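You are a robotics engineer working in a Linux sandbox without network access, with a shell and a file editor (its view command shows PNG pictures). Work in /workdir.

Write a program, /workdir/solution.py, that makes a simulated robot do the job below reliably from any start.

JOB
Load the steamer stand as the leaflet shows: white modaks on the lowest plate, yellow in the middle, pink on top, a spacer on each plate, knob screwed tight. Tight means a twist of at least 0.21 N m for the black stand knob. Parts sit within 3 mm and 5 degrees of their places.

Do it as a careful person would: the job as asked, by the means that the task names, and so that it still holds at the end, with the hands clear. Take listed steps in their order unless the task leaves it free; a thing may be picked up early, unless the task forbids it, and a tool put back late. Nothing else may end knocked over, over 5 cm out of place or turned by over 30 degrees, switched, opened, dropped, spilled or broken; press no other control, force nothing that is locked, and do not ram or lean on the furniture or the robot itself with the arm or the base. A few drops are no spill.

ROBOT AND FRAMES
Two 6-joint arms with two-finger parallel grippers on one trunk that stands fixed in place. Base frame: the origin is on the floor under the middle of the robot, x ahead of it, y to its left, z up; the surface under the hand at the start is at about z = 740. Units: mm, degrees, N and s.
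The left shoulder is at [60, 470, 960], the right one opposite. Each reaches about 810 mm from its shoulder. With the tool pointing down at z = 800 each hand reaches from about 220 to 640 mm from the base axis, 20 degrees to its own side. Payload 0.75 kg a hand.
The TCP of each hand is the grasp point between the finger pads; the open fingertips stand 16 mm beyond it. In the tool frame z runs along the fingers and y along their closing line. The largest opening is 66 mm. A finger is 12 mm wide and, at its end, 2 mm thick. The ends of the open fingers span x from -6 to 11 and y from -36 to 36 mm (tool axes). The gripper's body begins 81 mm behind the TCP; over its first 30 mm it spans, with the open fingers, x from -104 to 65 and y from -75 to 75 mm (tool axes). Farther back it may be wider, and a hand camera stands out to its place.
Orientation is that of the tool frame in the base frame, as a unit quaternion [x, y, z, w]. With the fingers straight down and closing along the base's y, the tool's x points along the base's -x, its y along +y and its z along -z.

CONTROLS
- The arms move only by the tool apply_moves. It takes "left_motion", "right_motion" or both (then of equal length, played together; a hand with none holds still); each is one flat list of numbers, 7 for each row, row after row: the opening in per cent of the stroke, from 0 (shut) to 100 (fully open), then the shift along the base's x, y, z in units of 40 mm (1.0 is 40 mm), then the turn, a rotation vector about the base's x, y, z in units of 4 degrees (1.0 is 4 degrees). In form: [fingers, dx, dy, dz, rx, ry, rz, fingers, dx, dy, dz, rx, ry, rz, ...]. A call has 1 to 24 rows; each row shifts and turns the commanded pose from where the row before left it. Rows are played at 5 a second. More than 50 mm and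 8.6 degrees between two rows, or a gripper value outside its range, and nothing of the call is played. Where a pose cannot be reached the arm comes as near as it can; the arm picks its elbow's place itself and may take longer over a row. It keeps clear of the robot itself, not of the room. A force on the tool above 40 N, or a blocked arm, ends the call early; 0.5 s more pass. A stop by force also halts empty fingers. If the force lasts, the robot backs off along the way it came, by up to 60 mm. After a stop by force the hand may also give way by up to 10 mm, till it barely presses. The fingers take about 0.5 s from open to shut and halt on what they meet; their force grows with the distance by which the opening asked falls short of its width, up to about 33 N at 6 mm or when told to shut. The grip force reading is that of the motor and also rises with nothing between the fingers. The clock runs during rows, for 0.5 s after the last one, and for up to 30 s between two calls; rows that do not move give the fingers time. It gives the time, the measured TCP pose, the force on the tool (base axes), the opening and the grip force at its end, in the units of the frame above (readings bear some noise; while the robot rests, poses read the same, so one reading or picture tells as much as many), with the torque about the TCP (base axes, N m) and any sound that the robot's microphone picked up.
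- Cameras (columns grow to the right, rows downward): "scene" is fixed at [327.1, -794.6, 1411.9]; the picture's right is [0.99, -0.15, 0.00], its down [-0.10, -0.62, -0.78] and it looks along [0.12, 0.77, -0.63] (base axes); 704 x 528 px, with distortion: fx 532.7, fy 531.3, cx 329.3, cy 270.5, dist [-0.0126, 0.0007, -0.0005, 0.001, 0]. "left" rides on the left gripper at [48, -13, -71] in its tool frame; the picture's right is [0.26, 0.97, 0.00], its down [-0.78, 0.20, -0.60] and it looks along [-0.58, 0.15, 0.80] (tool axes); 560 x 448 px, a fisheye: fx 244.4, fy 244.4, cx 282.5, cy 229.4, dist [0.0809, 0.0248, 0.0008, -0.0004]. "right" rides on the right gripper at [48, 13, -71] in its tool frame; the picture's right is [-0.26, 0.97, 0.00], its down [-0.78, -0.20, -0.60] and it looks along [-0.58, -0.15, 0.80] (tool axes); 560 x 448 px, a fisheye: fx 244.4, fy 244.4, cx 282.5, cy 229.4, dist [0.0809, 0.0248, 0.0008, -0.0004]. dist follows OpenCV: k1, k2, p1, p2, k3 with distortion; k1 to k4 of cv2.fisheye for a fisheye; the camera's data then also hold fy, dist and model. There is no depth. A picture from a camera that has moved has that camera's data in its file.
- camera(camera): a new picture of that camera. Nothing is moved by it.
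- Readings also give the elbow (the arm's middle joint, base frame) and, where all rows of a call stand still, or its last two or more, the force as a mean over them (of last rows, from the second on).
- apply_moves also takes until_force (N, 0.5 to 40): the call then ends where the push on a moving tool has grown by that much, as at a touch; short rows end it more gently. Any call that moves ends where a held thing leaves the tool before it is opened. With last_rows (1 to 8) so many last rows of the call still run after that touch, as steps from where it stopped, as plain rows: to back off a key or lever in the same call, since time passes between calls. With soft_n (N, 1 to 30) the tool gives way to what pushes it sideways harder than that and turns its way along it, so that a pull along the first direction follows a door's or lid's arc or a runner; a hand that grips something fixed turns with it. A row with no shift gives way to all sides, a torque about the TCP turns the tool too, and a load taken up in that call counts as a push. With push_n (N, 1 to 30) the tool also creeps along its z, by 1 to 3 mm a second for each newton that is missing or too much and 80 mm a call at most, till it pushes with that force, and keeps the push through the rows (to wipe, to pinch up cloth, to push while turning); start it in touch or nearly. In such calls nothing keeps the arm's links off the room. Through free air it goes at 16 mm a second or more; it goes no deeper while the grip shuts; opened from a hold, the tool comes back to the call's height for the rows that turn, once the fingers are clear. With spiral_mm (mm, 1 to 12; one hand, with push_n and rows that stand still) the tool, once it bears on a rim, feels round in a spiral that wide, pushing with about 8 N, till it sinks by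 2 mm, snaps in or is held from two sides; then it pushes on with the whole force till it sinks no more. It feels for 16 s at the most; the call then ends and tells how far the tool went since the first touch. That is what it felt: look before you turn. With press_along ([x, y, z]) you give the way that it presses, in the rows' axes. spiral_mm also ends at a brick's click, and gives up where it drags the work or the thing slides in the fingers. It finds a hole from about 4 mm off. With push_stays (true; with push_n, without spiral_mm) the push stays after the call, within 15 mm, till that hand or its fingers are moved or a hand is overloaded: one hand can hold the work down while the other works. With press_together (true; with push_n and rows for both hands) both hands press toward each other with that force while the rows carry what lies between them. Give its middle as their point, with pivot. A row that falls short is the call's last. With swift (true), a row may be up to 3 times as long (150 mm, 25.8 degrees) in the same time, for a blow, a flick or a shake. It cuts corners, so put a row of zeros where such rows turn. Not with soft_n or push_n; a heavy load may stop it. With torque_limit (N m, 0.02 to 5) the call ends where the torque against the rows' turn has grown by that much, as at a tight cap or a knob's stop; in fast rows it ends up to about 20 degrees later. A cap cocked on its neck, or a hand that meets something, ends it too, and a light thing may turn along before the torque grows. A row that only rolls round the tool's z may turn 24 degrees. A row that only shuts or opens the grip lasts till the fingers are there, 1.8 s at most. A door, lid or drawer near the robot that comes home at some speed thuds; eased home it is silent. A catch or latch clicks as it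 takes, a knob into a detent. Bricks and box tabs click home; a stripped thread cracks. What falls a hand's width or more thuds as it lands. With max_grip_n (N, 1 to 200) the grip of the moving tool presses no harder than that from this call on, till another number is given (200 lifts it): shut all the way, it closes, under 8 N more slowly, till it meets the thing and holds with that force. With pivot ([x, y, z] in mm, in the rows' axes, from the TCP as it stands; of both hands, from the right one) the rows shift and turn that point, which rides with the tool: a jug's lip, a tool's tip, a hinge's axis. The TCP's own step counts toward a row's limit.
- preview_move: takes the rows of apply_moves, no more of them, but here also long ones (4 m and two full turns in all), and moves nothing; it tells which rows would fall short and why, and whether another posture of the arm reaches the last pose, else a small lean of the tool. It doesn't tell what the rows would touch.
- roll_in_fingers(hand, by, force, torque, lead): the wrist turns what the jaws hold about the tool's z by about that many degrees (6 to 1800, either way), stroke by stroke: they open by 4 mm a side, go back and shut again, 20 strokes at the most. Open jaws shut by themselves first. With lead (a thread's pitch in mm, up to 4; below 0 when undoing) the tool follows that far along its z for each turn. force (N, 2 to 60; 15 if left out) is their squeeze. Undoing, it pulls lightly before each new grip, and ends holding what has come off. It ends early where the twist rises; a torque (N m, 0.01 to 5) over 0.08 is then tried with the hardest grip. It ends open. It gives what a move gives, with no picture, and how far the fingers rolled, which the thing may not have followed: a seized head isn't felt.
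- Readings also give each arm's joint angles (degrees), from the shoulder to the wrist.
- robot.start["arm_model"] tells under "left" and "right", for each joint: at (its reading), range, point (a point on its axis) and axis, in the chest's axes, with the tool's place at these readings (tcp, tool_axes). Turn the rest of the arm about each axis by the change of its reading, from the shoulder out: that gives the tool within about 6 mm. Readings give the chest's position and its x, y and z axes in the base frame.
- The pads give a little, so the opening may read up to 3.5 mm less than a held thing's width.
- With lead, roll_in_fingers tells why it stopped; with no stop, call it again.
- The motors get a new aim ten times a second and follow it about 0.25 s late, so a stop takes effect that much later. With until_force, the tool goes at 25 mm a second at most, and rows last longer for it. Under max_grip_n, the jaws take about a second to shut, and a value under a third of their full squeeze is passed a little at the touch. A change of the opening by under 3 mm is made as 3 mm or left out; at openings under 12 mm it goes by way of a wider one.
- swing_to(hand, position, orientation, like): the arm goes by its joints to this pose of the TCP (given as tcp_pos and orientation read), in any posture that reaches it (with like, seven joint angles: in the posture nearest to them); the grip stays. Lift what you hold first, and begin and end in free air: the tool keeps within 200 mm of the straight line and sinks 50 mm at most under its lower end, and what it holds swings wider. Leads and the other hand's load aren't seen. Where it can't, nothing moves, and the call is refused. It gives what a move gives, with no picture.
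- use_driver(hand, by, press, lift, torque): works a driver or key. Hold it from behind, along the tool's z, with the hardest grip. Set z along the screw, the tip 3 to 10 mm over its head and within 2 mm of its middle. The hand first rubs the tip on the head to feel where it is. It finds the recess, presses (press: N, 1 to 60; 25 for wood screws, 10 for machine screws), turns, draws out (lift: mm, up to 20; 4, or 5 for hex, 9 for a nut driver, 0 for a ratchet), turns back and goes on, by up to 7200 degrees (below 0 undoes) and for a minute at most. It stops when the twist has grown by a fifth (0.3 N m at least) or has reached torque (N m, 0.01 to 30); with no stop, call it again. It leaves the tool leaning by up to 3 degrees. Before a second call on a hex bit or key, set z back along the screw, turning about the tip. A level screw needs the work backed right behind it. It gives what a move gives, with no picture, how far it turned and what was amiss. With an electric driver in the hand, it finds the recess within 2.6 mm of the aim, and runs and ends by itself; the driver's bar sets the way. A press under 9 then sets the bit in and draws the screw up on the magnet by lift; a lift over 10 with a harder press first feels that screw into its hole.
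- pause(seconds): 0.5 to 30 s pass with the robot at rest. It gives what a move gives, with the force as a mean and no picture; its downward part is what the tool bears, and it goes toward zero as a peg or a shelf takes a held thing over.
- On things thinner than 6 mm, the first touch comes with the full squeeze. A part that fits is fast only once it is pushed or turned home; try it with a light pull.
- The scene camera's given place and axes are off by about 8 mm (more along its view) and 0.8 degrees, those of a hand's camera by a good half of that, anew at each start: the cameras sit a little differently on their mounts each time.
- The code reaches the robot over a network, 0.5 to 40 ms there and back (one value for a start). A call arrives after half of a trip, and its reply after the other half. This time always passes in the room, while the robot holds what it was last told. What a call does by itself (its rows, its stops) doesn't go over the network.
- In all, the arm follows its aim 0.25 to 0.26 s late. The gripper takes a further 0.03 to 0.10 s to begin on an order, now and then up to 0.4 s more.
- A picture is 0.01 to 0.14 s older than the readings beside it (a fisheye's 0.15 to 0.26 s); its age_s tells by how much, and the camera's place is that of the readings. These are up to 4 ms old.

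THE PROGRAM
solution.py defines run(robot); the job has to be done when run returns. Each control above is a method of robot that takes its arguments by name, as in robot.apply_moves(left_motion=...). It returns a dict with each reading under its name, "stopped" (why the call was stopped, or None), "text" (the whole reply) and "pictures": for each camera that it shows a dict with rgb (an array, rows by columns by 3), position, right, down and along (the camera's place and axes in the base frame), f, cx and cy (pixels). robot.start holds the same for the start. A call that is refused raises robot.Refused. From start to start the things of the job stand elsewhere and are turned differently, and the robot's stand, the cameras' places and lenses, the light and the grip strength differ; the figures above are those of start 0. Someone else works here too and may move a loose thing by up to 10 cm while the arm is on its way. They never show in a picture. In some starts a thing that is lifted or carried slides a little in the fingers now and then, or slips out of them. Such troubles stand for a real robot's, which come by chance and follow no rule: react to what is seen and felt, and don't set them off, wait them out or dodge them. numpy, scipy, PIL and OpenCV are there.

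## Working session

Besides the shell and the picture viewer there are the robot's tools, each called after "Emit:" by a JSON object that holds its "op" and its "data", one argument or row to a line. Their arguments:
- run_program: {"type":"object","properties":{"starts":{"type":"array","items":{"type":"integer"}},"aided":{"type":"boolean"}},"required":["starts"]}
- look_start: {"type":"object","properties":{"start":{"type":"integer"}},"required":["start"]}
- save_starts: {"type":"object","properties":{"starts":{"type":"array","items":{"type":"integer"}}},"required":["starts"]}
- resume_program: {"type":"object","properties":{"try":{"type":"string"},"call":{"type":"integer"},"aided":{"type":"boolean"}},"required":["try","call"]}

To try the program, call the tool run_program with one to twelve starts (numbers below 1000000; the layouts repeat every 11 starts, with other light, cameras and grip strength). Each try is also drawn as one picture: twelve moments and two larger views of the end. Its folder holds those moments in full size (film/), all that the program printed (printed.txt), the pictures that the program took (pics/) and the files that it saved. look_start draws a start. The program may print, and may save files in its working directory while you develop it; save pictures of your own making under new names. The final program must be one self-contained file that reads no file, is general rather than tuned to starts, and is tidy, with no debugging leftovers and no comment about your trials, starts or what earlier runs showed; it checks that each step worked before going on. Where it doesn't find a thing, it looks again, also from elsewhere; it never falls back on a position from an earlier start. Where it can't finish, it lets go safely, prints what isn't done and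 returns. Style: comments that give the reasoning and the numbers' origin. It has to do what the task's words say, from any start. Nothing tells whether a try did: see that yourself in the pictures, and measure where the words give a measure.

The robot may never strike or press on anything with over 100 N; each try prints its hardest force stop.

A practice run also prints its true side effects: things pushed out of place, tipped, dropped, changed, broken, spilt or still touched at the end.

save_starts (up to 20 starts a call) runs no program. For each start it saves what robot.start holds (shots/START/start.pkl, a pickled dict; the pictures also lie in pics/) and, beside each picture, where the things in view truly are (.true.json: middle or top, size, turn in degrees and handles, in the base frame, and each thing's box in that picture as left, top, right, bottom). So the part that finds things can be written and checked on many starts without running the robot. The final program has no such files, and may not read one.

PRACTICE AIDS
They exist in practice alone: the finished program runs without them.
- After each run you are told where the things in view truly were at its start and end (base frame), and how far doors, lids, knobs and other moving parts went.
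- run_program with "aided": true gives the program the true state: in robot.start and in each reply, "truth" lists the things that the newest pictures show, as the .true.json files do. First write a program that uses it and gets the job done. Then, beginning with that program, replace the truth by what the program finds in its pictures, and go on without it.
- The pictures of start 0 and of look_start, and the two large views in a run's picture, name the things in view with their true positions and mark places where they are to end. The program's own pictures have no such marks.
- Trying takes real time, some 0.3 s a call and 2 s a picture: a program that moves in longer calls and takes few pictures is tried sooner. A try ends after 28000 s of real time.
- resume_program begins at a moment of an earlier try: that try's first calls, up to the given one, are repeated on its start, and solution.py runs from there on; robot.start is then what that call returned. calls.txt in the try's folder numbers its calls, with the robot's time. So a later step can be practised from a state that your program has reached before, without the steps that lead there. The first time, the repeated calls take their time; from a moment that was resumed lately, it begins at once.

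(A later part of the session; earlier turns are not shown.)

```bash
cd /workdir && wc -l src/*.py && cat src/g_job.py
```

```text
   216 src/a_geom.py
   179 src/b_arm.py
   526 src/c_view.py
    94 src/d_survey.py
   120 src/e_plan.py
   178 src/f_room.py
   686 src/g_job.py
    14 src/h_run.py
  2013 total


# ------------------------------------------------------------------- the job

class Grip:
    """How a part is taken: the place on its axis at height waist comes to the point pad of the
    tool, with the jaws that far open; shut with that force, they then read about width."""

    def __init__(self, waist, pad, opening, width, weight, force=200):
        self.waist, self.pad = waist * UP, np.array(pad, float)
        self.opening, self.width, self.weight, self.force = opening, width, weight, force

    def tcp(self, p, R):
        return p + self.waist - R @ self.pad


# Hub, spacer and knob are gripped from the side, at a slant that leaves the rod free above them.
# To be turned the knob has to lie on the tool's axis. A modak dents from 7 N on; it is taken by
# its belly and in the middle of the pads, lest they squeeze it out.
SLANT = 52.
SLANTS = SLANT, 44.   # the steeper one reaches farther, but not far down the rod
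TIPPING = -40., 50.   # a quarter turn apart; at both the hand just clears the table
GRIPS = {PLATE: Grip(14, (5.9, 0, 7.1), 38, 21, .1), SPACER: Grip(15, (5.9, 0, 7.1), 40, 21, .06),
         KNOB: Grip(15, (5.9, 0, 7.1), 50, 32, .02), FALLEN: Grip(11, (3, 0, 11), 40, 21, .06),
         **{kind: Grip(14.5, (2.5, 0, 8), 54, 33, .03, 5) for kind in MODAKS}}
TURNING = Grip(11, (0, 0, 10), 44, 32, 0)
KNOB_REST = ROD_TOP - 7   # the knob drops so far on the rod before its thread begins

# Here the left arm reaches the rod and the right one all four cups, which it does best when they
# lie to both sides of its line to the rod.
WORKPLACE = np.array([315., -22., TABLE])
CUP_YAW = bearing(WORKPLACE - SHOULDER['right']) + 46
TRAY_MARGIN = 66.   # the tray's corners lie up to 60 mm beyond its modaks
ASTRAY = 10.   # mm that the stand may be off that place
REACH = 720.   # farther from the left shoulder, the arm is too stretched for a good grip on a hub
HOVER = 48.    # a carried part clears the modaks' tips
NARROW = 47.   # the jaws' opening round a modak between its neighbours on a plate


def from_segment(p, a, b):
    return norm((p - a - np.clip((p - a) @ (b - a) / max((b - a) @ (b - a), 1), 0, 1) * (b - a))[:2])


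def is_tight(twists):
    """Whether readings, less the wrist's friction, prove the 0.21 N m asked for. A single one may be
    0.1 off. Where weak fingers slip or the stand turns along, more of them make up for the margin."""
    return any(sum(twist > least for twist in twists) >= n for n, least in ((2, .36), (4, .31), (12, .27)))


class Job(Room):

    def ways(self, arm, kind, p, tilts, columns, headings=range(0, 360, 10), rise=HOVER, opening=None):
        """(hardship, heading, tilt) of each workable way to hold a part at p, the easiest first.
        The camera's line of sight has to stay free like the hand itself. After a mishap a little
        chance is mixed in, so that the same way is not tried over and over."""
        grip, found = GRIPS[kind], []
        shape = hand_shape(arm.side, opening or grip.opening, np.linspace(arm.build.lens_p, grip.pad, 9)[:6])
        for heading, tilt in itertools.product(headings, tilts):
            R = pointing(heading, tilt)
            cost = hardship(arm, grip.tcp(p, R), R, rise, shape, columns)
            if cost < 1:
                aside = abs(wrap(heading - bearing(p - SHOULDER[arm.side])))
                found.append((cost + .02 * aside / 90 + self.whim * self.dice.random(), heading, tilt))
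        return sorted(found)

    def side_ways(self, thing):
        """The hub grips best on its flats, which lie every 30 degrees from between the cups. For a
        fallen spacer the hand heads along it, or a little aside where the wrist would be straight."""
        tilts, turns = {PLATE: (SLANTS, range(15, 375, 30)),
                        FALLEN: (TIPPING, (0, -12, 12, 180, 168, 192))}.get(thing.kind, (SLANTS, range(15, 375, 10)))
        headings = bearing(thing.R[:, 0]) + np.array(turns)
        return self.ways(self.left, thing.kind, thing.p, tilts, self.columns(thing), headings)

    # ---- taking and setting down

    def sight(self, arm, thing, off):
        """Looks at a part that stands within off mm of where it is thought to be."""
        view = arm.look()
        fit = refit(view, thing.kind, thing.p, thing.R, spread(off, off, 1.5, .5, .5, 5), off + 3)
        if not fit:
            raise Trouble(f'the {thing.kind.name} is not where it was')
        thing.p, thing.R = fit.pose()
        return view

    def check_hold(self, arm):
        """Measures how the part lies in the fingers now. They flatten a modak from 37 mm on."""
        view, (p, R), kind = arm.look(), arm.pose(), arm.held.kind
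        fit = refit(view, kind, p + R @ arm.hold[0], R @ arm.hold[1], spread(.8, .3, .8, 1.5, 2, 3, axes=R), 6,
                    R @ np.diag([1, min(arm.opening / 37, 1), 1]) @ R.T)
        if not fit or arm.opening < GRIPS[kind].width - 6:
            raise Trouble(f'the {kind.name} is not in the fingers as it should be')
        arm.hold = fit.in_tool()
        return view

    def carried(self, arm):
        p, R = arm.pose()
        return p + R @ arm.hold[0]

    def holding(self, arm, p, R):
        """The tool pose near R at which the held part stands upright at p."""
        R = turn(np.cross(R @ arm.hold[1][:, 2], UP) / DEG) @ R
        return p - R @ arm.hold[0], R

    def take(self, arm, thing, R):
        grip = GRIPS[thing.kind]
        arm.fingers(grip.opening if thing in self.loose else NARROW, 3, max_grip_n=200)
        self.go(arm, grip.tcp(thing.p, R) + HOVER * UP, R)
        self.sight(arm, thing, 6)
        arm.line(grip.tcp(thing.p, R) + 5 * UP, R, 15)
        for _ in range(3):
            arm.settle(grip.tcp(thing.p, R), R, (1.2, 1.2, 1.2, 2.5), grip.pad, 4)
            self.sight(arm, thing, 1.5)
            miss = arm.miss(grip.tcp(thing.p, R), R, grip.pad)
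            if norm(miss[:2]) < 2 and abs(miss[2]) < 2:
                break
        else:
            raise Trouble(f'the hand does not get to the {thing.kind.name}')
        if abs(arm.fingers(0, 7, max_grip_n=grip.force) - grip.width) > 5:
            raise Trouble(f'the fingers did not shut on the {thing.kind.name}')
        p, R = arm.pose()
        if thing.kind is FALLEN:   # the jaws have turned it square to them
            thing.R = rz(bearing(R[:, 1]) - 90)
        arm.held, arm.hold, arm.payload = thing, ((thing.p - p) @ R * [1, 0, 1], R.T @ thing.R), grip.weight
        arm.origin = thing.p, R, self.loose if thing in self.loose else self.loaded
        arm.origin[2].remove(thing)
        arm.line(p + HOVER * UP, R, 15)
        self.check_hold(arm)

    def let_go(self, arm, where, opening):
        thing = arm.held
        thing.p, thing.R, thing.checked = self.carried(arm), arm.pose()[1] @ arm.hold[1], False
        where.append(thing)
        arm.held, arm.payload = None, 0.
        arm.fingers(opening, 5)
        return thing

    def free_place(self, arm, kind, near, keep_clear):
        """The bare place on the table that is nearest to near and easy to reach."""
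        places = [np.array([x, y, TABLE]) for x in range(300, 760, 20) for y in range(-560, 580, 20)]
        for p in sorted(places, key=lambda p: norm(p - near)):
            if (norm((p - SHOULDER[arm.side])[:2]) < 640 and keep_clear(p, kind)
                    and all(norm((p - other.p)[:2]) > kind.radius + other.kind.radius + 14
                            for other in self.loose if other.p is not near)):
                rim = p + ring(kind.radius + 8, 0, 24)
                bare = sample(self.bare, (rim[:, :2] - [axis[0] for axis in self.GRID]) / 5) > .5
                if np.all(bare | (norm((rim - near)[:, :2]) < kind.radius + 15)):
                    yield p

    def set_aside(self, thing, keep_clear):
        """Carries a part to the nearest free place. A fallen spacer is tipped upright on the way."""
        arm, ups = self.left, self.side_ways(thing)
        if not ups:
            raise Trouble(f'the {thing.kind.name} is out of reach')
        _, heading, tilt = ups[0]
        kind, tip = (SPACER, -90 * np.sign(tilt)) if thing.kind is FALLEN else (thing.kind, 0)
        for p in self.free_place(arm, kind, thing.p, keep_clear):
            downs = self.ways(arm, kind, p, [tilt + tip], self.columns(thing))
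            if downs and downs[0][0] < .3 + self.whim:
                place = p, pointing(*downs[0][1:]), self.loose
                self.take(arm, thing, pointing(heading, tilt))
                if tip:
                    offset, R = arm.hold
                    arm.hold = offset + R @ (FALLEN.middle - ry(tip) @ SPACER.middle), R @ ry(tip)
                    thing.kind, arm.origin = SPACER, place
                self.set_down(arm, *place)
                return self.park(arm)
        raise Trouble(f'there is no free place for the {kind.name}')

    def clear_way(self, keep_clear, kinds):
        for thing in [thing for thing in self.loose if thing.kind in kinds]:
            if not keep_clear(thing.p, thing.kind):
                self.set_aside(thing, keep_clear)

    def see_fallen(self, thing):
        """Whether a spacer lies on its side, which only a close view from straight above tells for
        sure. For a far one the hand is rolled round, so that its camera looks back."""
        wishes = [(far, 0, tilt, roll) for far in (170, 230) for tilt, roll in ((15, 140), (-15, 0))]
        if not self.go_see(self.left, thing.p, wishes):
            return False
        view = self.left.look()
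        standing, lying = (fit_resting(view, kind, thing.p) for kind in (SPACER, FALLEN))
        if not lying or lying.fill < .8 or lying.share < max(.4, standing.share if standing else 0):
            return False
        thing.kind, (thing.p, thing.R) = FALLEN, lying.pose()
        return True

    def right_spacers(self):
        """Stands up spacers that have slipped out and toppled. The knob makes way for that; one that
        has rolled against a plate waits till the plate is on the rod."""
        def off_stand(p, kind):
            return norm(p - WORKPLACE) > PLATE.radius + kind.radius + 50

        for thing in filter(self.see_fallen, self.all(SPACER) + self.all(FALLEN)):
            if not self.side_ways(thing):
                self.clear_way(lambda p, kind: off_stand(p, kind) and norm(p - thing.p) > 140, [KNOB])
            if self.side_ways(thing):
                self.set_aside(thing, off_stand)
        self.park(self.left)

    def draw_in(self, plate, depth):
        """Draws a far plate within reach, with the shut fingers hooked behind its near rim. Their
        aim lies depth mm under the plate's face, so that the soft arm presses on it."""
        arm, outward = self.left, at_height(plate.p - SHOULDER['left'], 0)
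        pull, corner = unit(outward) * (REACH - 35) - outward, np.array([8.6, 0, 16])
        self.clear_way(lambda p, kind: from_segment(p, plate.p, plate.p + pull) > PLATE.radius + kind.radius + 8,
                       (SPACER, KNOB))

        def tcp(R, z):
            return plate.p + (PLATE.radius - 11) * unit(pull) + (PLATE_FACE + z) * UP - R @ corner

        shape, columns = hand_shape('left', 0), self.columns(plate)
        cost, R = min(((max(hardship(arm, tcp(R, 0) + k * pull, R, HOVER, shape, columns) for k in (0, .5, 1)), R)
                       for R in (pointing(bearing(outward) + swing, tilt)
                                 for swing in (0, -20, 20) for tilt in range(20, 50, 5))), key=lambda way: way[0])
        if cost > 1:
            raise Trouble('the plate is out of reach')
        arm.fingers(66, 3, max_grip_n=200)
        self.go(arm, tcp(R, HOVER), R)
        self.sight(arm, plate, 6)
        arm.fingers(0)
        arm.line(tcp(R, 8), R, 12)
        arm.sink(8 + depth)
        arm.line(tcp(R, -depth) + pull + 8 * unit(pull), R, 6, free=False)
        plate.p = plate.p + pull
        arm.line(tcp(R, HOVER), R, 12, free=False)
        arm.fingers(66)
        self.search(arm)

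    def fetch_plate(self):
        """Sees to it that a plate lies within reach."""
        def distance(plate):
            return norm((plate.p - SHOULDER['left'])[:2])

        for depth in 8, 11, 14:
            plate = min(self.find(self.left, PLATE), key=distance)
            if distance(plate) > REACH:
                self.draw_in(plate, depth)

    def set_down(self, arm, p, R, where):
        self.go(arm, *self.holding(arm, p + HOVER * UP, R), 15)
        arm.line(*self.holding(arm, p + 4 * UP, R), 15)
        arm.sink((arm.pose()[0] - self.holding(arm, p, R)[0])[2] + 1)
        thing = self.let_go(arm, where, GRIPS[arm.held.kind].opening)
        thing.p = at_height(thing.p, p[2])
        arm.line(arm.pose()[0] + HOVER * UP)
        self.sight(arm, thing, 6)

    def recover(self):
        """After a mishap: puts back what is still held, draws the hands clear and looks round. What
        has slipped out over its place on the stand counts as there till a look tells."""
        busy = [arm for arm in self.arms if arm.held or arm.pose()[0][2] < self.OVERVIEW_HEIGHT - 15]
        for arm in busy:
            arm.payload *= bool(arm.held)
            rod = min((norm(((self.carried(arm) if arm.held else arm.pose()[0]) - stand.p)[:2])
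                       for stand in self.all(STAND)), default=np.inf)
            if arm.held and arm.fingers(0, 3) < GRIPS[arm.held.kind].width - 6:
                self.let_go(arm, self.loaded if rod < (70 if arm.held.kind in MODAKS else 8) else [], NARROW)
            elif not arm.held:
                arm.fingers(max(arm.opening, NARROW))
            p = arm.pose()[0]
            arm.line(at_height(p, max(p[2] + 20, ROD_TOP + 50)) if rod < 25 else p + 40 * UP, speed=10, free=False)
            if arm.held:
                self.set_down(arm, *arm.origin)
            self.park(arm)
        for arm in busy or self.arms:
            self.search(arm)
            self.park(arm)

    # ---- the stand

    def beside_tray(self, p):
        """The place nearest to p, on its left, where the stand's foot is clear of the tray."""
        for shift in range(0, 300, 2):
            if all(norm((p + [0, shift, 0] - thing.p)[:2]) > STAND.radius + TRAY_MARGIN
                   for thing in self.loose if thing.kind in MODAKS and thing.p[1] < p[1] + 60):
                break
        return p + [0, shift, 0]

    def rod_grip(self, stand, track):
        """The arm that slides the stand along the track most easily, and its pose for a place of the
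        stand and a distance short of the rod. A low grip is the steadiest; a high and flat one
        reaches farther and clears the robot's base."""
        def pose(arm, rise, tilt, swing, p, back=0.):
            heading = bearing(p - SHOULDER[arm.side]) + swing
            return at_height(p, BOSS_TOP + rise) - (back + 2) * toward(heading), pointing(heading, tilt)
< truncated lines 295-395 >
...rm, aim, R), (.5, 1.5, .8, 3), arm.hold[0], 10)
            arm.sink(9)
            for depth, wiggle, begun in (9, .6, np.inf), (14, .6, ROD_TOP - 4), (24, 1.5, ROD_TOP - 4):
                if entered < self.carried(arm)[2] < begun:
                    arm.sink(depth, wiggle)
            if self.carried(arm)[2] < entered:
                self.check_hold(arm)
                if self.carried(arm)[2] < entered + 1 and norm((self.carried(arm) - rod)[:2]) < 7:
                    return
            arm.sink(self.carried(arm)[2] - ROD_TOP - 15)
            self.check_hold(arm)
        raise Trouble(f'the {arm.held.kind.name} does not go on the rod')

    def put_on_rod(self, kind):
        arm, seat, options = self.left, KNOB_REST if kind is KNOB else self.seat(), []
        if kind is PLATE:
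            self.fetch_plate()
        self.find(arm, kind)
        stand = self.find(arm, STAND)[0]
        columns = [[*stand.p[:2], ROD_RADIUS, ROD_TOP]] + self.columns(
            stand, *(thing for thing in self.loaded if thing.kind not in MODAKS))
        downs = self.ways(arm, kind, at_height(stand.p, seat), SLANTS, columns, range(0, 360, 5), ROD_TOP + 25 - seat)
        downs = [way for way in downs for R in [pointing(*way[1:])]
                 if all(strain(arm.build.joints(p, R)) < 1.5 for p in self.rod_views(R))]
        for thing in self.all(kind):
            for (cost, heading, tilt), (more, final, same) in itertools.product(self.side_ways(thing), downs):
                askew = wrap(bearing(thing.R[:, 0]) + final - heading - CUP_YAW, 90) if kind is PLATE else 0
                if tilt == same:
                    options.append((cost + more + (askew / 12) ** 2 + norm(thing.p - stand.p) / 1000
                                    + (SLANT - tilt) / 80, thing, pointing(heading, tilt), pointing(final, tilt)))
        if not options:
            raise Trouble(f'no {kind.name} is within reach')
        _, thing, up, R = min(options, key=lambda option: option[0])
        rod = self.locate_rod(R)
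        if not self.loaded and norm(rod - self.beside_tray(WORKPLACE)) > ASTRAY:
            raise Trouble('the stand is not in its place')
        self.take(arm, thing, up)

        def at(z):
            return self.holding(arm, at_height(rod, z), R)

        def place():
            return self.carried(arm)

        self.go(arm, *at(ROD_TOP + 25))
        self.enter(arm, rod, R)
        rod = place()
        if kind is not KNOB:
            arm.line(*at(max(ROD_TOP - 60, seat + 4)), 10, free=False)
            self.check_hold(arm)
            arm.line(*at(seat + 4), 12, free=False)
        # Friction on the rod holds the soft arm back; the last millimetres the part slides alone.
        arm.line(*at(seat - 3), 4, free=False)
        if place()[2] > seat + 4:
            arm.sink(10, 1.)
        if place()[2] > seat + 8:
            raise Trouble(f'the {kind.name} sticks on the rod')
        self.let_go(arm, self.loaded, GRIPS[kind].opening)
        arm.line(arm.pose()[0] - 50 * R[:, 2] + 20 * UP, R)
        self.see_seated(thing)

    def see_seated(self, thing):
        p = at_height(self.all(STAND)[0].p, KNOB_REST if thing.kind is KNOB else self.seat() - thing.kind.height)
        fit = refit(self.left.look(), thing.kind, p, rz(bearing(thing.R[:, 0])), spread(3, 3, 1.5, .5, .5, 8), 8)
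        if fit and abs(fit.pose()[0][2] - p[2]) < 4:
            (thing.p, thing.R), thing.checked = fit.pose(), True
        return thing.checked

    def thread(self, kind, level):
        """Sees to it that the part of this kind and level sits on the rod."""
        if self.again or self.all(FALLEN):
            self.right_spacers()
        if not self.loaded:
            self.bring_stand()
        if self.count(kind) < level:
            self.put_on_rod(kind)
        thing = self.loaded[-1]
        for swing in 0, 25, -25:
            if not thing.checked:
                p = at_height(self.find(self.left, STAND)[0].p, self.seat() + 45)
                heading = bearing(p - SHOULDER['left']) + swing
                self.go(self.left, p - 40 * toward(heading), pointing(heading, 35), 15)
                self.see_seated(thing)
        if not thing.checked:
            self.loaded.pop()
            raise Trouble(f'the {kind.name} does not sit on the rod')
        if kind is not PLATE:
            self.park(self.left)

    # ---- modaks

    def top_plate(self):
        return [thing for thing in self.loaded if thing.kind is PLATE][-1]

    def see_plate(self, view, off):
        """Measures the top plate anew; the stand and what lies on the plate go along."""
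        plate = self.top_plate()
        fit = refit(view, PLATE, plate.p, plate.R, spread(off, off, off, .7, .7, off), off + 3)
        if not fit or fit.holes < 8:
            other = refit(view, PLATE, *seek_plate(view, plate.p, plate.R), spread(2, 2, 2, .7, .7, 2), 4)
            fit = other if other and other.holes >= 8 else fit
        if not fit:
            raise Trouble('the plate is not where it was')
        p, R = fit.pose()
        for thing in self.all(STAND) + self.loaded:
            if thing.kind not in MODAKS and thing is not plate:
                thing.p = at_height(p, thing.p[2])
            elif thing.p[2] > plate.p[2]:
                thing.p = p + R @ ((thing.p - plate.p) @ plate.R)
        plate.p, plate.R = p, R

    def cup_error(self, modak, cup):
        plate = self.top_plate()
        return norm(((modak.p - plate.p) @ plate.R - cup)[:2])

    def modak_ways(self, kind, p, without, opening):
        """For each tilt of the hand, the easiest way to hold a modak at p."""
        plate = self.top_plate()
        below = [thing for thing in self.loaded if thing.kind is PLATE or thing.p[2] < plate.p[2]]
        return {tilt: way for tilt in (-10, 0, 10, 20, 30, 40) for way in self.ways(
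            self.right, kind, p, [tilt], self.columns(*without, *below), range(0, 360, 6), HOVER, opening)[:1]}

    def modak_move(self, kind, placed, slack):
        """The next modak to carry, the hand's turn at both ends, and its cup. The hand keeps its
        tilt, so that the modak stays upright; far ones on the tray need much tilt, which the rod
        allows at two cups only. So all four are shared out at once, and one that is placed already
        may have to make way. The far cups come first."""
        plate = self.top_plate()
        wanted = len(CUPS) - len(placed)
        things = placed + (self.find(self.right, kind, wanted) if wanted else [])
        cups = sorted(CUPS, key=lambda cup: -norm(plate.p + plate.R @ cup - SHOULDER['right']))
        sitting = [[thing for thing in placed if self.cup_error(thing, cup) < 2 * kind.radius] for cup in cups]
        ups = [self.modak_ways(kind, thing.p, [thing], NARROW if thing in placed else None) for thing in things]
        downs = [self.modak_ways(kind, plate.p + plate.R @ cup, there, NARROW) for cup, there in zip(cups, sitting)]
        costs, moves = np.full((len(cups), len(things)), 9.), {}
        for (i, cup), (k, thing) in itertools.product(enumerate(cups), enumerate(things)):
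            if thing in placed and self.cup_error(thing, cup) < slack:
                costs[i, k] = -1
                continue
            for tilt in ups[k].keys() & downs[i].keys():
                cost = ups[k][tilt][0] + downs[i][tilt][0] + tilt / 400 + (thing not in sitting[i])
                if cost < costs[i, k]:
                    costs[i, k] = cost
                    if sitting[i] in ([], [thing]):
                        moves[i, k] = thing, pointing(*ups[k][tilt][1:]), pointing(*downs[i][tilt][1:]), cup
        for pair in zip(*linear_sum_assignment(costs)):
            if pair in moves:
                return moves[pair]
        raise Trouble(f'no {kind.name} is within reach')

    def see_modak(self, view, thing, off):
        """Measures a modak on the top plate, which the same view has just measured."""
        plate = self.top_plate()
        p = plate.p + plate.R @ at_height((thing.p - plate.p) @ plate.R, PLATE_FACE)
        fit = refit(view, thing.kind, p, plate.R, spread(off, off, .2, .3, .3, 10, axes=plate.R), off + 2)
        if fit and fit.share > .35 and fit.seen > .7:
            thing.p, thing.R = fit.pose()
            thing.checked = True
        return thing.checked

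    def carry_modak(self, thing, up, R, cup):
        arm, plate = self.right, self.top_plate()

        def at(rise):
            return self.holding(arm, plate.p + plate.R @ cup + rise * UP, R)

        self.take(arm, thing, up)
        self.go(arm, *at(HOVER), 15)
        self.see_plate(self.check_hold(arm), 4)
        arm.line(*at(6), 12)
        with contextlib.suppress(Trouble):   # from so near, too much may be hidden
            self.see_plate(self.check_hold(arm), 1.5)
        arm.settle(*at(2.5), (.7, 1.2, 1.5, 3), arm.hold[0], 6)
        arm.nudge(*at(0), (.7, 1.2, 1.5, 3), arm.hold[0], False)
        self.let_go(arm, self.loaded, NARROW)
        arm.line(arm.pose()[0] + HOVER * UP, R, 15)
        view = arm.look()
        self.see_plate(view, 2)
        self.see_modak(view, thing, 3)

    def check_modak(self, thing):
        """Looks for a modak on the plate from up to three sides, and forgets it if it is not there."""
        arm = self.right
        arm.fingers(66, 3)
        for _, heading, tilt in sorted(self.modak_ways(thing.kind, thing.p, [thing], None).values())[:3]:
            R = pointing(heading, tilt)
            self.go(arm, GRIPS[thing.kind].tcp(thing.p, R) + HOVER * UP, R, 15)
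            view = arm.look()
            self.see_plate(view, 4)
            if self.see_modak(view, thing, 3) or self.see_modak(view, thing, 15):
                return
        self.loaded.remove(thing)
        raise Trouble(f'a {thing.kind.name} is not in its cup')

    def fill(self, kind):
        """Fills the cups of the top plate and mends what sits askew. The slack keeps clear of the
        3 mm that are allowed by more than a measurement may be off."""
        for slack in [2.] * 8 + [2.5] * 6:
            placed = [thing for thing in self.loaded if thing.kind is kind]
            for thing in placed:
                if not thing.checked:
                    self.check_modak(thing)
            if all(any(self.cup_error(thing, cup) < slack for thing in placed) for cup in CUPS):
                return self.park(self.right)
            self.carry_modak(*self.modak_move(kind, placed, slack))
        raise Trouble(f'a {kind.name} does not stay in its place')

    # ---- the knob

    def over_rod(self):
        """The right hand's turn for work on the knob: upright, with its last joint in mid range."""
        return pointing(bearing(self.top_plate().p - SHOULDER['right']), 0)

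    def knob_height(self):
        """How far the knob is above the top spacer, seen from above it."""
        arm, plate, R = self.right, self.top_plate(), self.over_rod()
        self.go(arm, at_height(plate.p, ROD_TOP + 45), R, 12)
        view, seat = arm.look(), PLATE.height + SPACER.height
        self.see_plate(view, 5)
        fit = refit(view, KNOB, plate.p + plate.R @ [0, 0, seat + 4], plate.R, spread(.2, .2, 6, .3, .3, .3), 8)
        if not fit:
            self.loaded.pop()
            raise Trouble('the knob is not on the rod')
        return ((fit.pose()[0] - plate.p) @ plate.R)[2] - seat

    def stroke(self, friction, twists):
        """Grips the knob and turns it by 300 degrees, till it is tight or till the fingers slip, and
        adds to the twists read. On the spacer they grow by about .01 N m a degree, so a long step
        from a loose knob cannot overdo it. The shoulder presses a little, which keeps the stand from
        turning along."""
        arm = self.right
        width = arm.fingers(0, 5)
        if abs(width - TURNING.width) > 4:
            raise Trouble('the fingers did not shut on the knob')
        stance = arm.q - arm.sag(arm.q)
        while arm.q[5] < 145 and arm.opening > width - 2 and not is_tight(twists):
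            step = 25 if twists and max(twists[-3:]) < .12 else 5
            twists.append(arm.roll(min(arm.q[5] + step, 150), 8, stance + [0, .7, 0, 0, 0, 0]) - friction)
        arm.roll(arm.q[5], 8, stance)
        arm.fingers(TURNING.opening, 3)

    def tighten(self):
        """The last joint turns the knob while the others hold their place: roll_in_fingers lets the
        soft arm sink with each stroke. The grip is low enough for the knob's whole way down. Rolling
        back with open fingers tells how much of a twist reading is the wrist's own friction."""
        arm, R, frictions, twists = self.right, self.over_rod(), [], []
        arm.fingers(TURNING.opening, 3, max_grip_n=200)
        self.knob_height()
        p = TURNING.tcp(at_height(self.top_plate().p, self.seat() - KNOB.height + 2), R)
        arm.line(p + 5 * UP, R, 12)

        def centre(*tolerances):
            if not any(arm.settle(p, rz(-arm.miss(p, R)[5]) @ R, each, TURNING.pad, 4) for each in tolerances):
                raise Trouble('the hand does not get to the knob')

        while not is_tight(twists):
            if len(frictions) > 15:   # twice as many strokes as the thread needs
                raise Trouble('the knob does not get tight')
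            centre((3, 8, 3, 20))
            frictions.append(-arm.roll(-150, 20, arm.q - arm.sag(arm.q)))
            centre((1, 2, 1, 20), (2.5, 3, 2, 20))
            self.stroke(np.median(frictions), twists)
        arm.line(arm.pose()[0] + 35 * UP, speed=12, free=False)
        if self.knob_height() > 3.5:
            raise Trouble('the knob is stuck above the spacer')
        self.park(arm)

    def screw_knob(self):
        self.thread(KNOB, 1)
        self.tighten()

    # ---- the whole job

    def attempt(self, step, *arguments):
        """Each step goes by what is known to be done, so it can be taken up again after a mishap."""
        for tries in range(10):
            self.again, self.whim = tries > 0, .1 * max(tries - 1, 0)
            try:
                if self.again:
                    self.recover()
                return step(*arguments)
            except Trouble as trouble:
                last = trouble
        raise last

    def give_up(self):
        """Leaves the hands empty and clear, as far as that can be done without dropping anything."""
        for _ in range(3):
            try:
                return self.recover()
            except Trouble as trouble:
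                print(f'While letting go: {trouble}.')

    def steps(self):
        """What is to do, in the leaflet's order."""
        yield 'looking round', self.survey
        for level, kind in enumerate(MODAKS, 1):
            yield f'plate {level}', self.thread, PLATE, level
            yield f'spacer {level}', self.thread, SPACER, level
            yield f'the {kind.name}s', self.fill, kind
        yield 'the knob', self.screw_knob
```

```bash
cd /workdir/runs && ls 047_start308 && for s in 307 308 309 311; do echo "== $s"; grep -n -i -B6 -A3 'NO FIT' 047_start$s/trace.txt | cut -c1-190 | head -48; done
```

```text
calls.txt
film
film.png
log.pkl
pics
printed.txt
solution.py
state_1.py
state_10.py
state_11.py
state_2.py
state_3.py
state_4.py
state_5.py
state_6.py
state_7.py
state_8.py
state_9.py
trace.txt
== 307
228-[430 933s]    shut 33.5 7.7 q [ 17.  54.  60.   2.  59. -27.]
229-[432 936s]    check_hold<take yellow modak [ 610.2 -288.   790.9] lean 1.1 d [-0.2 -0.2 -0.6 -0.5  0.9 -0.2] seen 0.77 share 0.66 fill 0.98 hold [ 5.1 -0.  23.6] 
230-[434 941s]    check_hold<carry_modak yellow modak [322.2 -69.8 873.8] lean 0.8 d [ 0.2  0.1 -0.5 -0.6  0.3 -0.5] seen 0.77 share 0.63 fill 1.00 hold [ 5.  -0.1 24.1] 
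231-[434 941s]    see_plate<carry_modak plate [311.3 -22.4 822.5] lean 0.1 d [-0.1 -0.5  0.4  0.3 -0.4 -0. ] holes 15 
232-[436 944s]    check_hold<carry_modak yellow modak [320.4 -71.4 832.4] lean 0.4 d [-0.  -0.1  0.2 -0.1 -0.1  0.2] seen 0.77 share 0.65 fill 1.00 hold [ 5.1 -0.1 23.9] 
233-[436 944s]    see_plate<carry_modak plate [310.7 -22.  822.4] lean 0.1 d [-0.6  0.4 -0.2  0.2  0.1  0. ] holes 7 
234:[436 944s]    see_plate<carry_modak plate NO FIT [314.8 -22.9 822.5] 
235-[437 947s]    settle True 1 [ 0.4  0.3 -0.   0.5 -0.3  0.2]
236-[441 953s]    see_plate<carry_modak plate [310.6 -22.4 822.2] lean 0.1 d [-0.1 -0.5 -0.2 -0.2  0.  -0. ] holes 19 
237-[441 953s]    see_modak<carry_modak yellow modak [320.1 -72.3 826.5] lean 0.3 d [-0.2  0.1  0.2 -0.1  0.2 20.9] seen 1.00 share 0.61 fill 0.96 
== 308
61-[158 395s]    sink -14.9 [-1.1  0.8 11.8] F [1.4, -1.0, -3.0]
62-[159 395s]    check_hold<enter plate [313.7 -13.8 952. ] lean 1.2 d [ 0.   0.1  0.   0.  -0.   0. ] holes 6 hold [17.3 -0.  15. ] 
63-[163 402s]    settle True 3 [-0.4  0.1 -0.1  0.6 -0.3 -0.7]
64-[164 404s]    sink 9.0 [-0.3 -0.4 -3.1] F [-2.2, 1.6, -0.3]
65-[165 409s]    sink 9.0 0.6 [ 0.7 -1.  -0.5] F [4.9, -3.9, 4.6]
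66-[166 412s]    sink -15.0 [-0.4  0.2 11.1] F [7.3, -7.2, -2.4]
67:[167 412s]    check_hold<enter plate NO FIT [312.7 -18.9 951.1] 
68-[167 412s] TROUBLE the plate is not in the fingers as it should be
69-[168 412s] recover
70-[169 413s]    shut 21.4 30.9 q [-47.  28.  83. -61.  61.  98.]
--
389-[667 1412s]    settle True 4 [-0.3  0.1  0.4  0.2 -0.3  0.2]
390-[671 1419s]    see_plate<carry_modak plate [312.2 -20.7 873.9] lean 0.1 d [ 0.3  0.2 -0.4  0.1  0.1 -0. ] holes 20 
391-[671 1419s]    see_modak<carry_modak pink modak [361.5 -11.  878.2] lean 0.1 d [-0.3 -0.1  0.3 -0.1 -0.2  2.1] seen 1.00 share 0.70 fill 1.00 
392-[671 1419s]  -> placed [ 0.2 -0.1  0.3] True 
393-[671 1419s] carry_modak pink modak [ 368.7 -364.3  745. ] h18 t10 h18 t10 
394-[671 1419s] take right pink modak [ 368.7 -364.3  745. ] h18 t10
395:[675 1430s]    sight<take pink modak NO FIT [ 368.7 -364.3  745. ] 
396-[675 1430s] TROUBLE the pink modak is not where it was
397-[676 1430s] recover
398-[680 1438s] search right
== 309
118-[243 568s]    shut 34.6 2.9 q [ 12.  48.  77. -26.  28.  43.]
119-[245 570s]    check_hold<take white modak [ 660.3 -384.9  789.5] lean 0.6 d [ 0.7 -0.2 -0.1 -0.1  0.6  0.1] seen 0.84 share 0.65 fill 0.93 hold [10.9 -0.1 21.1] 
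120-[248 580s]    check_hold<carry_modak white modak [325.8 -71.8 821. ] lean 2.2 d [-0.5  0.3  0.4  1.1  2.1  0.5] seen 0.84 share 0.58 fill 0.90 hold [10.2 -0.1 21. ] 
121-[248 580s]    see_plate<carry_modak plate [316.8 -22.1 769.9] lean 0.2 d [ 0.4 -0.3  0.3  0.1 -0.3 -0. ] holes 12 
122-[250 583s]    check_hold<carry_modak white modak [328.1 -72.8 780.1] lean 0.3 d [-0.1 -0.1  0.1 -0.1  0.2  0.4] seen 0.84 share 0.63 fill 0.90 hold [10.2  0.  20.9] 
123-[250 583s]    see_plate<carry_modak plate [317.2 -21.9 769.9] lean 1.5 d [ 0.4  0.2 -0.1  1.1 -0.8 -0.1] holes 7 
124:[250 583s]    see_plate<carry_modak plate NO FIT [331.3 -26.6 769.9] 
125-[252 587s]    settle True 2 [-0.3  0.3  0.9 -0.1 -0.4 -0.3]
126-[256 593s]    see_plate<carry_modak plate [317.4 -21.6 770.6] lean 0.3 d [ 0.3  0.3  0.7 -1.   0.6  0. ] holes 14 
127-[256 593s]    see_modak<carry_modak white modak [329.2 -70.9 774.4] lean 0.2 d [ 0.5 -0.3 -0.  -0.5 -0.1 21.7] seen 1.00 share 0.59 fill 1.00 
--
200-[357 794s]    settle True 2 [ 0.5  0.2 -0.2  0.2 -0.1 -0.2]
201-[361 800s]    see_plate<carry_modak plate [316.2 -20.7 821.7] lean 0.1 d [ 0.1  0.4 -0.3 -0.  -0.   0.1] holes 18 
202-[361 800s]    see_modak<carry_modak yellow modak [302.7  28.8 825.8] lean 0.5 d [-0.9  0.4  0.   0.3  0.2 31. ] seen 1.00 share 0.58 fill 1.00 
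203-[361 800s]  -> placed [-1.4 -0.6  0. ] True 
204-[361 800s] carry_modak yellow modak [ 585.9 -315.   745. ] h-18 t30 h138 t30 
205-[361 800s] take right yellow modak [ 585.9 -315.   745. ] h-18 t30
206:[365 809s]    sight<take yellow modak NO FIT [ 585.9 -315.   745. ] 
207-[365 809s] TROUBLE the yellow modak is not where it was
208-[366 809s] recover
209-[370 819s] search right
== 311
64-[156 386s]    check_hold<put_on_rod spacer [314.2 -20.5 881.6] lean 0.4 d [-0.1  0.1  0.1  0.   0.5  0.3] seen 0.92 share 0.58 fill 1.00 hold [17.6 -0.  17.2] 
65-[161 396s]    see_seated<put_on_rod spacer [314.6 -22.  790.1] lean 0.1 d [ 0.3 -1.1  0.1 -0.   0.1  1.3] seen 1.00 share 0.62 fill 0.92 
66-[163 403s] CHECKPOINT 3 MB 339 cpu 45
67-[163 403s] fill white modak
68-[163 403s] carry_modak white modak [ 662.6 -295.1  745. ] h18 t30 h144 t30 
69-[163 403s] take right white modak [ 662.6 -295.1  745. ] h18 t30
70:[166 410s]    sight<take white modak NO FIT [ 662.6 -295.1  745. ] 
71-[166 410s] TROUBLE the white modak is not where it was
72-[167 410s] recover
73-[171 420s] search right
--
247-[445 965s]    shut 32.3 4.0 q [15. 49. 69. -2. 57. 30.]
248-[447 968s]    check_hold<take yellow modak [ 595.5 -318.8  789.5] lean 1.4 d [ 0.2  0.1 -0.4  0.7  0.9  1. ] seen 0.86 share 0.72 fill 0.99 hold [ 5.5  0.1 23. ] 
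249-[449 973s]    check_hold<carry_modak yellow modak [325.4 -68.2 873.4] lean 0.1 d [ 0.5  0.5 -0.4 -0.1 -0.1 -0.3] seen 0.80 share 0.63 fill 1.00 hold [ 5.  -0.1 23.5] 
250-[449 973s]    see_plate<carry_modak plate [314.  -21.  822.4] lean 0.1 d [ 0.3 -0.8  0.   0.3 -0.5 -0.1] holes 15 
251-[451 976s]    check_hold<carry_modak yellow modak [321.9 -71.1 831.9] lean 0.3 d [-0.  -0.3  0.4  0.2 -0.4 -0.5] seen 0.80 share 0.62 fill 1.00 hold [ 5.2 -0.2 23.1] 
252-[451 976s]    see_plate<carry_modak plate [313.8 -20.7 822.4] lean 0.2 d [-0.2  0.3  0.   0.2  0.1 -0.1] holes 7 
253:[451 976s]    see_plate<carry_modak plate NO FIT [334.   -5.  822.4] 
254-[453 980s]    settle True 2 [-0.3 -0.5 -0.7 -0.3  0.7  0.1]
255-[457 986s]    see_plate<carry_modak plate [314.3 -20.3 822.5] lean 0.1 d [ 0.5  0.4  0.  -0.1 -0.2  0.1] holes 17 
256-[457 986s]    see_modak<carry_modak yellow modak [323.6 -69.6 826.4] lean 0.4 d [ 0.1 -0.6 -0.  -0.4  0.1 24.7] seen 1.00 share 0.60 fill 0.97 
```

```bash
cd /workdir/runs && sed -n 25,110p 047_start308/trace.txt | cut -c1-190; echo; grep -n -B8 -A12 TROUBLE 047_start307/trace.txt | cut -c1-190
```

```text
[101 266s]    check_hold<take plate [429.6 153.1 787.2] lean 0.1 d [ 0.1  0.1  0.   0.  -0.1 -0.1] holes 8 hold [16.8  0.1 15.6] 
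[103 277s] enter left  h-120 t52
[104 277s]    check_hold<enter plate [314.6 -14.6 965.1] lean 0.3 d [ 0.3  0.2 -0.2  0.1 -0.1  0.1] holes 8 hold [17.2  0.2 15.4] 
[105 280s]    settle True 0 [-0.4  0.1  0.8 -0.4 -0.   0.1]
[106 282s]    sink 9.0 [ 0.7 -0.1 -2.6] F [-1.2, 3.3, 2.0]
[107 287s]    sink 9.0 0.6 [ 0.9 -1.  -0.2] F [-0.7, 2.7, 3.9]
[108 290s]    sink -15.0 [-0.3  0.7 11.8] F [2.2, -2.0, -5.0]
[109 290s]    check_hold<enter plate [315.3 -16.2 951.8] lean 0.3 d [ 0.  0.  0.  0. -0. -0.] holes 8 hold [17.2  0.2 15.4] 
[114 298s]    settle True 4 [ 0.3 -0.  -0.5 -0.5  0.1 -0.1]
[115 301s]    sink 9.0 [ 0.3 -0.7 -3.7] F [-1.5, 1.3, 0.7]
[116 305s]    sink 9.0 0.6 [ 1.7 -1.3 -0.2] F [5.1, -1.6, 5.4]
[117 308s]    sink -14.9 [ 0.1 -0.1 11.9] F [3.1, -3.8, -2.7]
[118 308s]    check_hold<enter plate [316.3 -16.5 952. ] lean 0.8 d [ 0.  0.  0.  0. -0. -0.] holes 8 hold [17.2  0.2 15.3] 
[120 312s]    settle True 1 [ 0.3  0.1 -1.4  0.4 -0.2 -0.2]
[121 315s]    sink 9.0 [-0.3  0.1 -4.7] F [-4.1, 5.0, -0.8]
[122 319s]    sink 9.0 0.6 [ 1.  -0.9 -0.1] F [1.0, 0.2, 4.5]
[123 322s]    sink -14.9 [-0.   0.1 14. ] F [2.6, -3.4, -3.0]
[124 322s]    check_hold<enter plate [313.  -18.1 954.1] lean 0.8 d [-0.   0.   0.   0.4 -0.2 -0. ] holes 8 hold [17.2  0.1 15.3] 
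[126 327s]    settle True 1 [ 0.1  0.3  0.7 -0.1  0.3 -0.5]
[127 329s]    sink 9.0 [-0.3 -0.1 -2.6] F [-2.2, 4.1, 0.2]
[128 334s]    sink 9.0 0.6 [ 1.1 -0.9 -0.4] F [3.4, -0.4, 3.9]
[129 337s]    sink -15.1 [-1.2  0.8 14.5] F [-1.0, 0.7, -3.3]
[130 337s]    check_hold<enter plate [314.5 -13.6 954.4] lean 1.1 d [-0.1 -0.  -0.   0.1 -0.  -0.1] holes 8 hold [17.2  0.  15.4] 
[138 349s]    settle True 7 [ 0.  -0.   0.6  0.7 -0.4  0. ]
[139 352s]    sink 9.0 [-0.3  0.1 -2.6] F [-3.7, 4.6, 0.0]
[140 356s]    sink 9.0 0.6 [ 0.5 -0.7 -0.2] F [-1.0, 1.0, 1.8]
[141 359s]    sink -14.9 [-0.7  0.7 13.5] F [2.7, -3.4, -1.7]
[142 359s]    check_hold<enter plate [311.4 -18.7 953.7] lean 0.7 d [ 0.2  0.3  0.1  1.2 -0.6  0. ] holes 6 hold [17.3  0.1 15.1] 
[145 365s]    settle True 2 [ 0.  -0.1 -0.3 -0.3 -0.3 -0.9]
[146 367s]    sink 9.0 [ 0.  -0.1 -3.6] F [0.5, 1.0, -0.2]
[147 372s]    sink 9.0 0.6 [ 0.2 -0.9  0. ] F [4.7, -2.5, 4.9]
[148 375s]    sink -14.8 [-0.8  0.8 14.3] F [4.6, -3.6, -3.1]
[149 375s]    check_hold<enter plate [312.7 -16.1 954.5] lean 1.0 d [-0.1  0.  -0.   0.  -0.  -0.1] holes 6 hold [17.3 -0.  15.1] 
[155 385s]    settle True 5 [-0.1 -0.2  0.2 -0.2  0.1 -0.4]
[156 387s]    sink 9.0 [ 0.  -0.1 -3.1] F [-3.2, 3.7, 0.6]
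[157 392s]    sink 9.0 0.6 [ 0.6 -0.3 -0.2] F [-1.1, 2.1, 4.2]
[158 395s]    sink -14.9 [-1.1  0.8 11.8] F [1.4, -1.0, -3.0]
[159 395s]    check_hold<enter plate [313.7 -13.8 952. ] lean 1.2 d [ 0.   0.1  0.   0.  -0.   0. ] holes 6 hold [17.3 -0.  15. ] 
[163 402s]    settle True 3 [-0.4  0.1 -0.1  0.6 -0.3 -0.7]
[164 404s]    sink 9.0 [-0.3 -0.4 -3.1] F [-2.2, 1.6, -0.3]
[165 409s]    sink 9.0 0.6 [ 0.7 -1.  -0.5] F [4.9, -3.9, 4.6]
[166 412s]    sink -15.0 [-0.4  0.2 11.1] F [7.3, -7.2, -2.4]
[167 412s]    check_hold<enter plate NO FIT [312.7 -18.9 951.1] 
[167 412s] TROUBLE the plate is not in the fingers as it should be
[168 412s] recover
[169 413s]    shut 21.4 30.9 q [-47.  28.  83. -61.  61.  98.]
[174 430s]    sink 2.5 [-0.   0.4 -1.1] F [1.9, -1.9, -0.8]
[177 434s]    sight<set_down plate [428.6 154.7 739.6] lean 0.2 d [-0.1  0.3 -0.3 -0.1  0.3  0.2] holes 17 
[179 440s] search left
[189 462s] thread plate 
[199 486s] bring_stand
[202 492s]    sight<bring_stand stand [307.2 -11.4 740.1] lean 0.2 d [ 1.2  0.2  0.1 -0.2  0.1 -0.2] seen 1.00 share 0.83 fill 1.00 
[205 502s]    shut 7.6 31.1 q [-47.  46.  86. -65.  53. 118.]
[212 518s] locate_rod h-120 t52
[215 524s]    rod 0.23 at -44
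[217 527s]    rod -0.77 at -24
[219 530s]    rod -1.04 at -7
[219 530s]  -> locate_rod [312.5 -20.9 740. ]
[219 530s] take left plate [429.4 155.9 740. ] h13 t52
[223 540s]    sight<take plate [428.7 154.7 740. ] lean 0.2 d [-0.7 -1.2  0.  -0.2 -0.1 -0.2] holes 17 
[225 544s]    settle True 1 [ 0.4 -0.3  0.3  0.1  0.1  0.6]
[226 544s]    sight<take plate [428.3 154.7 739.8] lean 0.2 d [-0.4 -0.1 -0.2  0.   0.1  0.1] holes 10 
[227 547s]    shut 21.4 31.1 q [ -60.   42.  105.   82.   45. -140.]
[229 550s]    check_hold<take plate [428.2 154.8 786.3] lean 0.3 d [ 0.   0.1  0.1 -0.1 -0.2  0. ] holes 10 hold [16.9  0.1 15.7] 
[231 560s] enter left  h-120 t52
[232 560s]    check_hold<enter plate [313.7 -20.4 963.7] lean 0.3 d [-0.1 -0.  -0.3  0.   0.  -0. ] holes 7 hold [17.1  0.1 15.9] 
[235 566s]    settle True 2 [ 0.2  0.2 -0.1  0.   0.1 -0.2]
[236 568s]    sink 9.0 [ 0.1  0.3 -9.9] F [-1.3, 1.5, -3.9]
[237 573s]    sink 9.0 0.6 [-0.4 -0.5 -8.2] F [1.2, -1.5, -1.9]
[238 573s]    check_hold<enter plate [311.8 -20.3 925.5] lean 2.0 d [ 0.  0.  0. -0. -0.  0.] holes 8 hold [17.1  0.1 15.9] 
[240 576s]    check_hold<put_on_rod plate [312.4 -20.5 881. ] lean 0.3 d [ 0. -0.  0. -0.  0.  0.] holes 7 hold [17.1  0.1 15.8] 
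[245 587s]    see_seated<put_on_rod plate [311.9 -21.6 770.7] lean 0.1 d [-0.6 -0.6  0.7 -0.1  0.1  0.1] holes 19 
[245 587s] CHECKPOINT 2 MB 339 cpu 54
[245 587s] thread spacer 
[245 587s] locate_rod h-95 t52
[247 592s]    rod -0.45 at -19
[249 594s]    rod -0.62 at -0
[251 597s]    rod -0.51 at 18
[251 597s]  -> locate_rod [312. -21. 740.]
[251 597s] take left spacer [363.4 286.  740. ] h-125 t52
[254 604s]    sight<take spacer [364.  285.1 738.9] lean 0.1 d [ 0.6 -0.9 -1.1 -0.   0.1  0.1] seen 1.00 share 0.92 fill 0.99 
[256 608s]    settle True 1 [ 0.4 -0.2  0.3  0.  -0.2 -0.1]
[257 608s]    sight<take spacer [364.6 286.5 739.7] lean 0.2 d [ 0.7  1.5  0.9  0.1  0.2 -2.8] seen 1.00 share 0.88 fill 1.00 
[258 611s]    shut 20.0 30.5 q [ -9.  41. 108. -48.  66. 149.]
[260 614s]    check_hold<take spacer [363.2 286.2 788.2] lean 0.6 d [-0.5 -1.  -0.1 -0.7 -0.1 -0.2] seen 0.83 share 0.77 fill 1.00 hold [17.2  0.2 15.4] 
[261 619s] enter left  h-95 t52

13-[59 166s]    sight<bring_stand stand [391.6 -25.7 740.6] lean 0.1 d [-0.4 -0.1  0.6  0.   0.1  3.2] seen 0.98 share 0.89 fill 1.00 
14-[62 176s]    shut 7.6 32.7 q [-42.  55.  67. -61.  58. 110.]
15-[74 206s] locate_rod h-120 t52
16-[77 213s]    rod None
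17-[79 216s]    rod None
18-[81 218s]    rod None
19-[83 221s]    rod None
20-[85 224s]    rod None
21:[85 224s] TROUBLE the rod is not where it was
22-[86 224s] recover
23-[91 236s] search left
24-[101 258s] thread plate 
25-[111 280s] bring_stand
26-[114 286s]    sight<bring_stand stand [351.2  42.6 740.1] lean 0.2 d [ 0.   1.2  0.1 -0.2  0.1 -0.9] seen 1.00 share 0.89 fill 1.00 
27-[117 295s]    shut 7.6 32.8 q [-39.  43.  93. -68.  54. 125.]
28-[128 323s] locate_rod h-120 t52
29-[131 329s]    rod -0.91 at -40
30-[133 332s]    rod -0.31 at -22
31-[135 335s]    rod -0.21 at -4
32-[135 335s]  -> locate_rod [312.6 -21.4 740. ]
33-[135 335s] take left plate [455.6 200.9 740. ] h8 t52
```

```bash
cd /workdir && sed -n 292,398p src/g_job.py; cat src/h_run.py
```

```text
                found.append((cost + rise / 150 + abs(tilt - SLANT) / 80 + self.whim * self.dice.random(), way))
        if not found:
            raise Trouble('the stand is out of reach')
        way = min(found, key=lambda item: item[0])[1]
        return way[0], functools.partial(pose, *way)

    def bring_stand(self):
        """Clears its way, then slides the stand by its rod to where both arms reach it."""
        stand, goal = self.find(self.right, STAND)[0], self.beside_tray(WORKPLACE)
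        if norm(stand.p - goal) < ASTRAY - 3:
            return
        track = [stand.p] + [self.beside_tray(p) for p in np.linspace(stand.p, goal, 7)[1:]]

        def keep_clear(p, kind):
            return (min(from_segment(p, a, b) for a, b in zip(track, track[1:])) > STAND.radius + kind.radius + 12
                    and norm((p - goal)[:2]) > PLATE.radius + kind.radius + 25)

        self.clear_way(keep_clear, (PLATE, SPACER, KNOB))
        arm, pose = self.rod_grip(stand, track)
        arm.fingers(66, 3, max_grip_n=200)
        if self.go_see(arm, stand.p, [(far, 0, 25, 0) for far in (230, 290, 350)]):
            self.sight(arm, stand, 6)
        self.go(arm, *pose(stand.p, 50), 15)
        arm.line(*pose(stand.p), 15)
        if abs(arm.fingers(0, 6) - 2 * ROD_RADIUS) > 3:
            raise Trouble('the fingers did not shut on the rod')
        # The hand bears most of the weight, yet trails its aim under the foot's friction; what is
        # missing is added next time.
        p, R = pose(stand.p)
        rod, lead, arm.payload = at_height(stand.p - p, 0) @ R, np.zeros(3), .5
        arm.follow(arm.paced([arm.q] + [arm.joints(*pose(p)) for p in track[1:]], 8), False)
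        for tries in range(8, -1, -1):
            p, R = arm.pose()
            stand.p = at_height(p + R @ rod, TABLE)
            if norm(goal - stand.p) < 3.5 or not tries:
                break
            lead += .7 * (goal - stand.p)
            arm.line(*pose(goal + lead), 8, free=False)
        arm.payload = 0.
        arm.line(*pose(stand.p), 5, free=False)
        arm.fingers(66)
        arm.line(pose(stand.p, 50)[0] + 50 * UP)
        self.park(arm)

    def count(self, kind):
        return sum(thing.kind is kind for thing in self.loaded)

    def seat(self):
        """The height at which the next part comes to rest on the rod."""
        return BOSS_TOP + sum(thing.kind.height for thing in self.loaded if thing.kind not in MODAKS)

    def sight_rod(self, view):
        """A point in line with the rod, or None. Above the last spacer too little of the rod shows to
        pick it out of the background, so that spacer leads the way."""
        p, seat = self.all(STAND)[0].p, self.seat()
        if seat < ROD_TOP - 20:
            return sight_post(view, p, ROD_RADIUS, max(seat + 4, ROD_TOP - 80), ROD_TOP - 1.5)
        p = sight_post(view, p, SPACER.radius, seat - 30, seat - 2)
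        return p if p is None else sight_post(view, p, ROD_RADIUS, seat + 6, ROD_TOP, 1.2)

    def rod_views(self, R):
        """Places to both sides of the rod for the left hand, turned as for threading."""
        ahead, top = unit(at_height(R[:, 2], 0)), at_height(self.all(STAND)[0].p, ROD_TOP + 35)
        return [top + side * np.cross(UP, ahead) - back * ahead
                for side, back in ((35, 10), (0, 10), (-35, 10), (-20, 30), (20, 30))]

    def locate_rod(self, R):
        """Where the rod stands. Three lines of sight that fan out have to meet; after further views
        they may miss each other by a little more."""
        arm, stand, lines = self.left, self.all(STAND)[0], []
        for place, allowed in zip(self.rod_views(R), (0, 0, .6, .6, .9)):
            self.go(arm, place, R, 15)
            view = arm.look()
            p = self.sight_rod(view)
            if p is not None:
                normal = np.cross(UP, unit(at_height(p - view.p, 0)))
                lines.append([*normal[:2], normal @ p])
            for n in range(len(lines), 2, -1):
                for some in map(np.array, itertools.combinations(lines, n)):
                    crossing, _, _, fan = np.linalg.lstsq(some[:, :2], some[:, 2], rcond=None)
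                    if fan[1] > .25 and np.abs(some @ [*crossing, -1]).max() < allowed:
                        stand.p = at_height(crossing, TABLE)
                        return stand.p
        raise Trouble('the rod is not where it was')

    def enter(self, arm, rod, R):
        """Sets the held part on the rod's tip. Pictures tell distances worst along the line of sight,
        so further tries shift along it. Only what has begun to sink is pushed hard: on the tip's
        flat a part skids off, or tips over in the fingers and so merely seems to sink."""
        entered = KNOB_REST + 3.5 if arm.held.kind is KNOB else ROD_TOP - 14
        self.check_hold(arm)
        for shift in -.5, -2.2, 1.3, -3.8, 3, -.5, -2.2, 1.3:
            aim = at_height(rod, ROD_TOP + 3.5) + shift * unit(at_height(R[:, 2], 0))
            arm.line(*self.holding(arm, aim + .5 * UP, R), 8)
            arm.settle(*self.holding(arm, aim, R), (.5, 1.5, .8, 3), arm.hold[0], 10)
            arm.sink(9)
            for depth, wiggle, begun in (9, .6, np.inf), (14, .6, ROD_TOP - 4), (24, 1.5, ROD_TOP - 4):
                if entered < self.carried(arm)[2] < begun:
                    arm.sink(depth, wiggle)
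            if self.carried(arm)[2] < entered:
                self.check_hold(arm)
                if self.carried(arm)[2] < entered + 1 and norm((self.carried(arm) - rod)[:2]) < 7:
                    return
            arm.sink(self.carried(arm)[2] - ROD_TOP - 15)
            self.check_hold(arm)
        raise Trouble(f'the {arm.held.kind.name} does not go on the rod')



def run(robot):
    job = Job(robot)
    steps = list(job.steps())
    for done, (name, step, *arguments) in enumerate(steps):
        try:
            job.attempt(step, *arguments)
        except Trouble as trouble:
            job.give_up()
            print(f'Stopped at {name}: {trouble}.')
            print('Not done:', ', '.join(left[0] for left in steps[done:]))
            return
    print('The stand is loaded and its knob is tight.')
```

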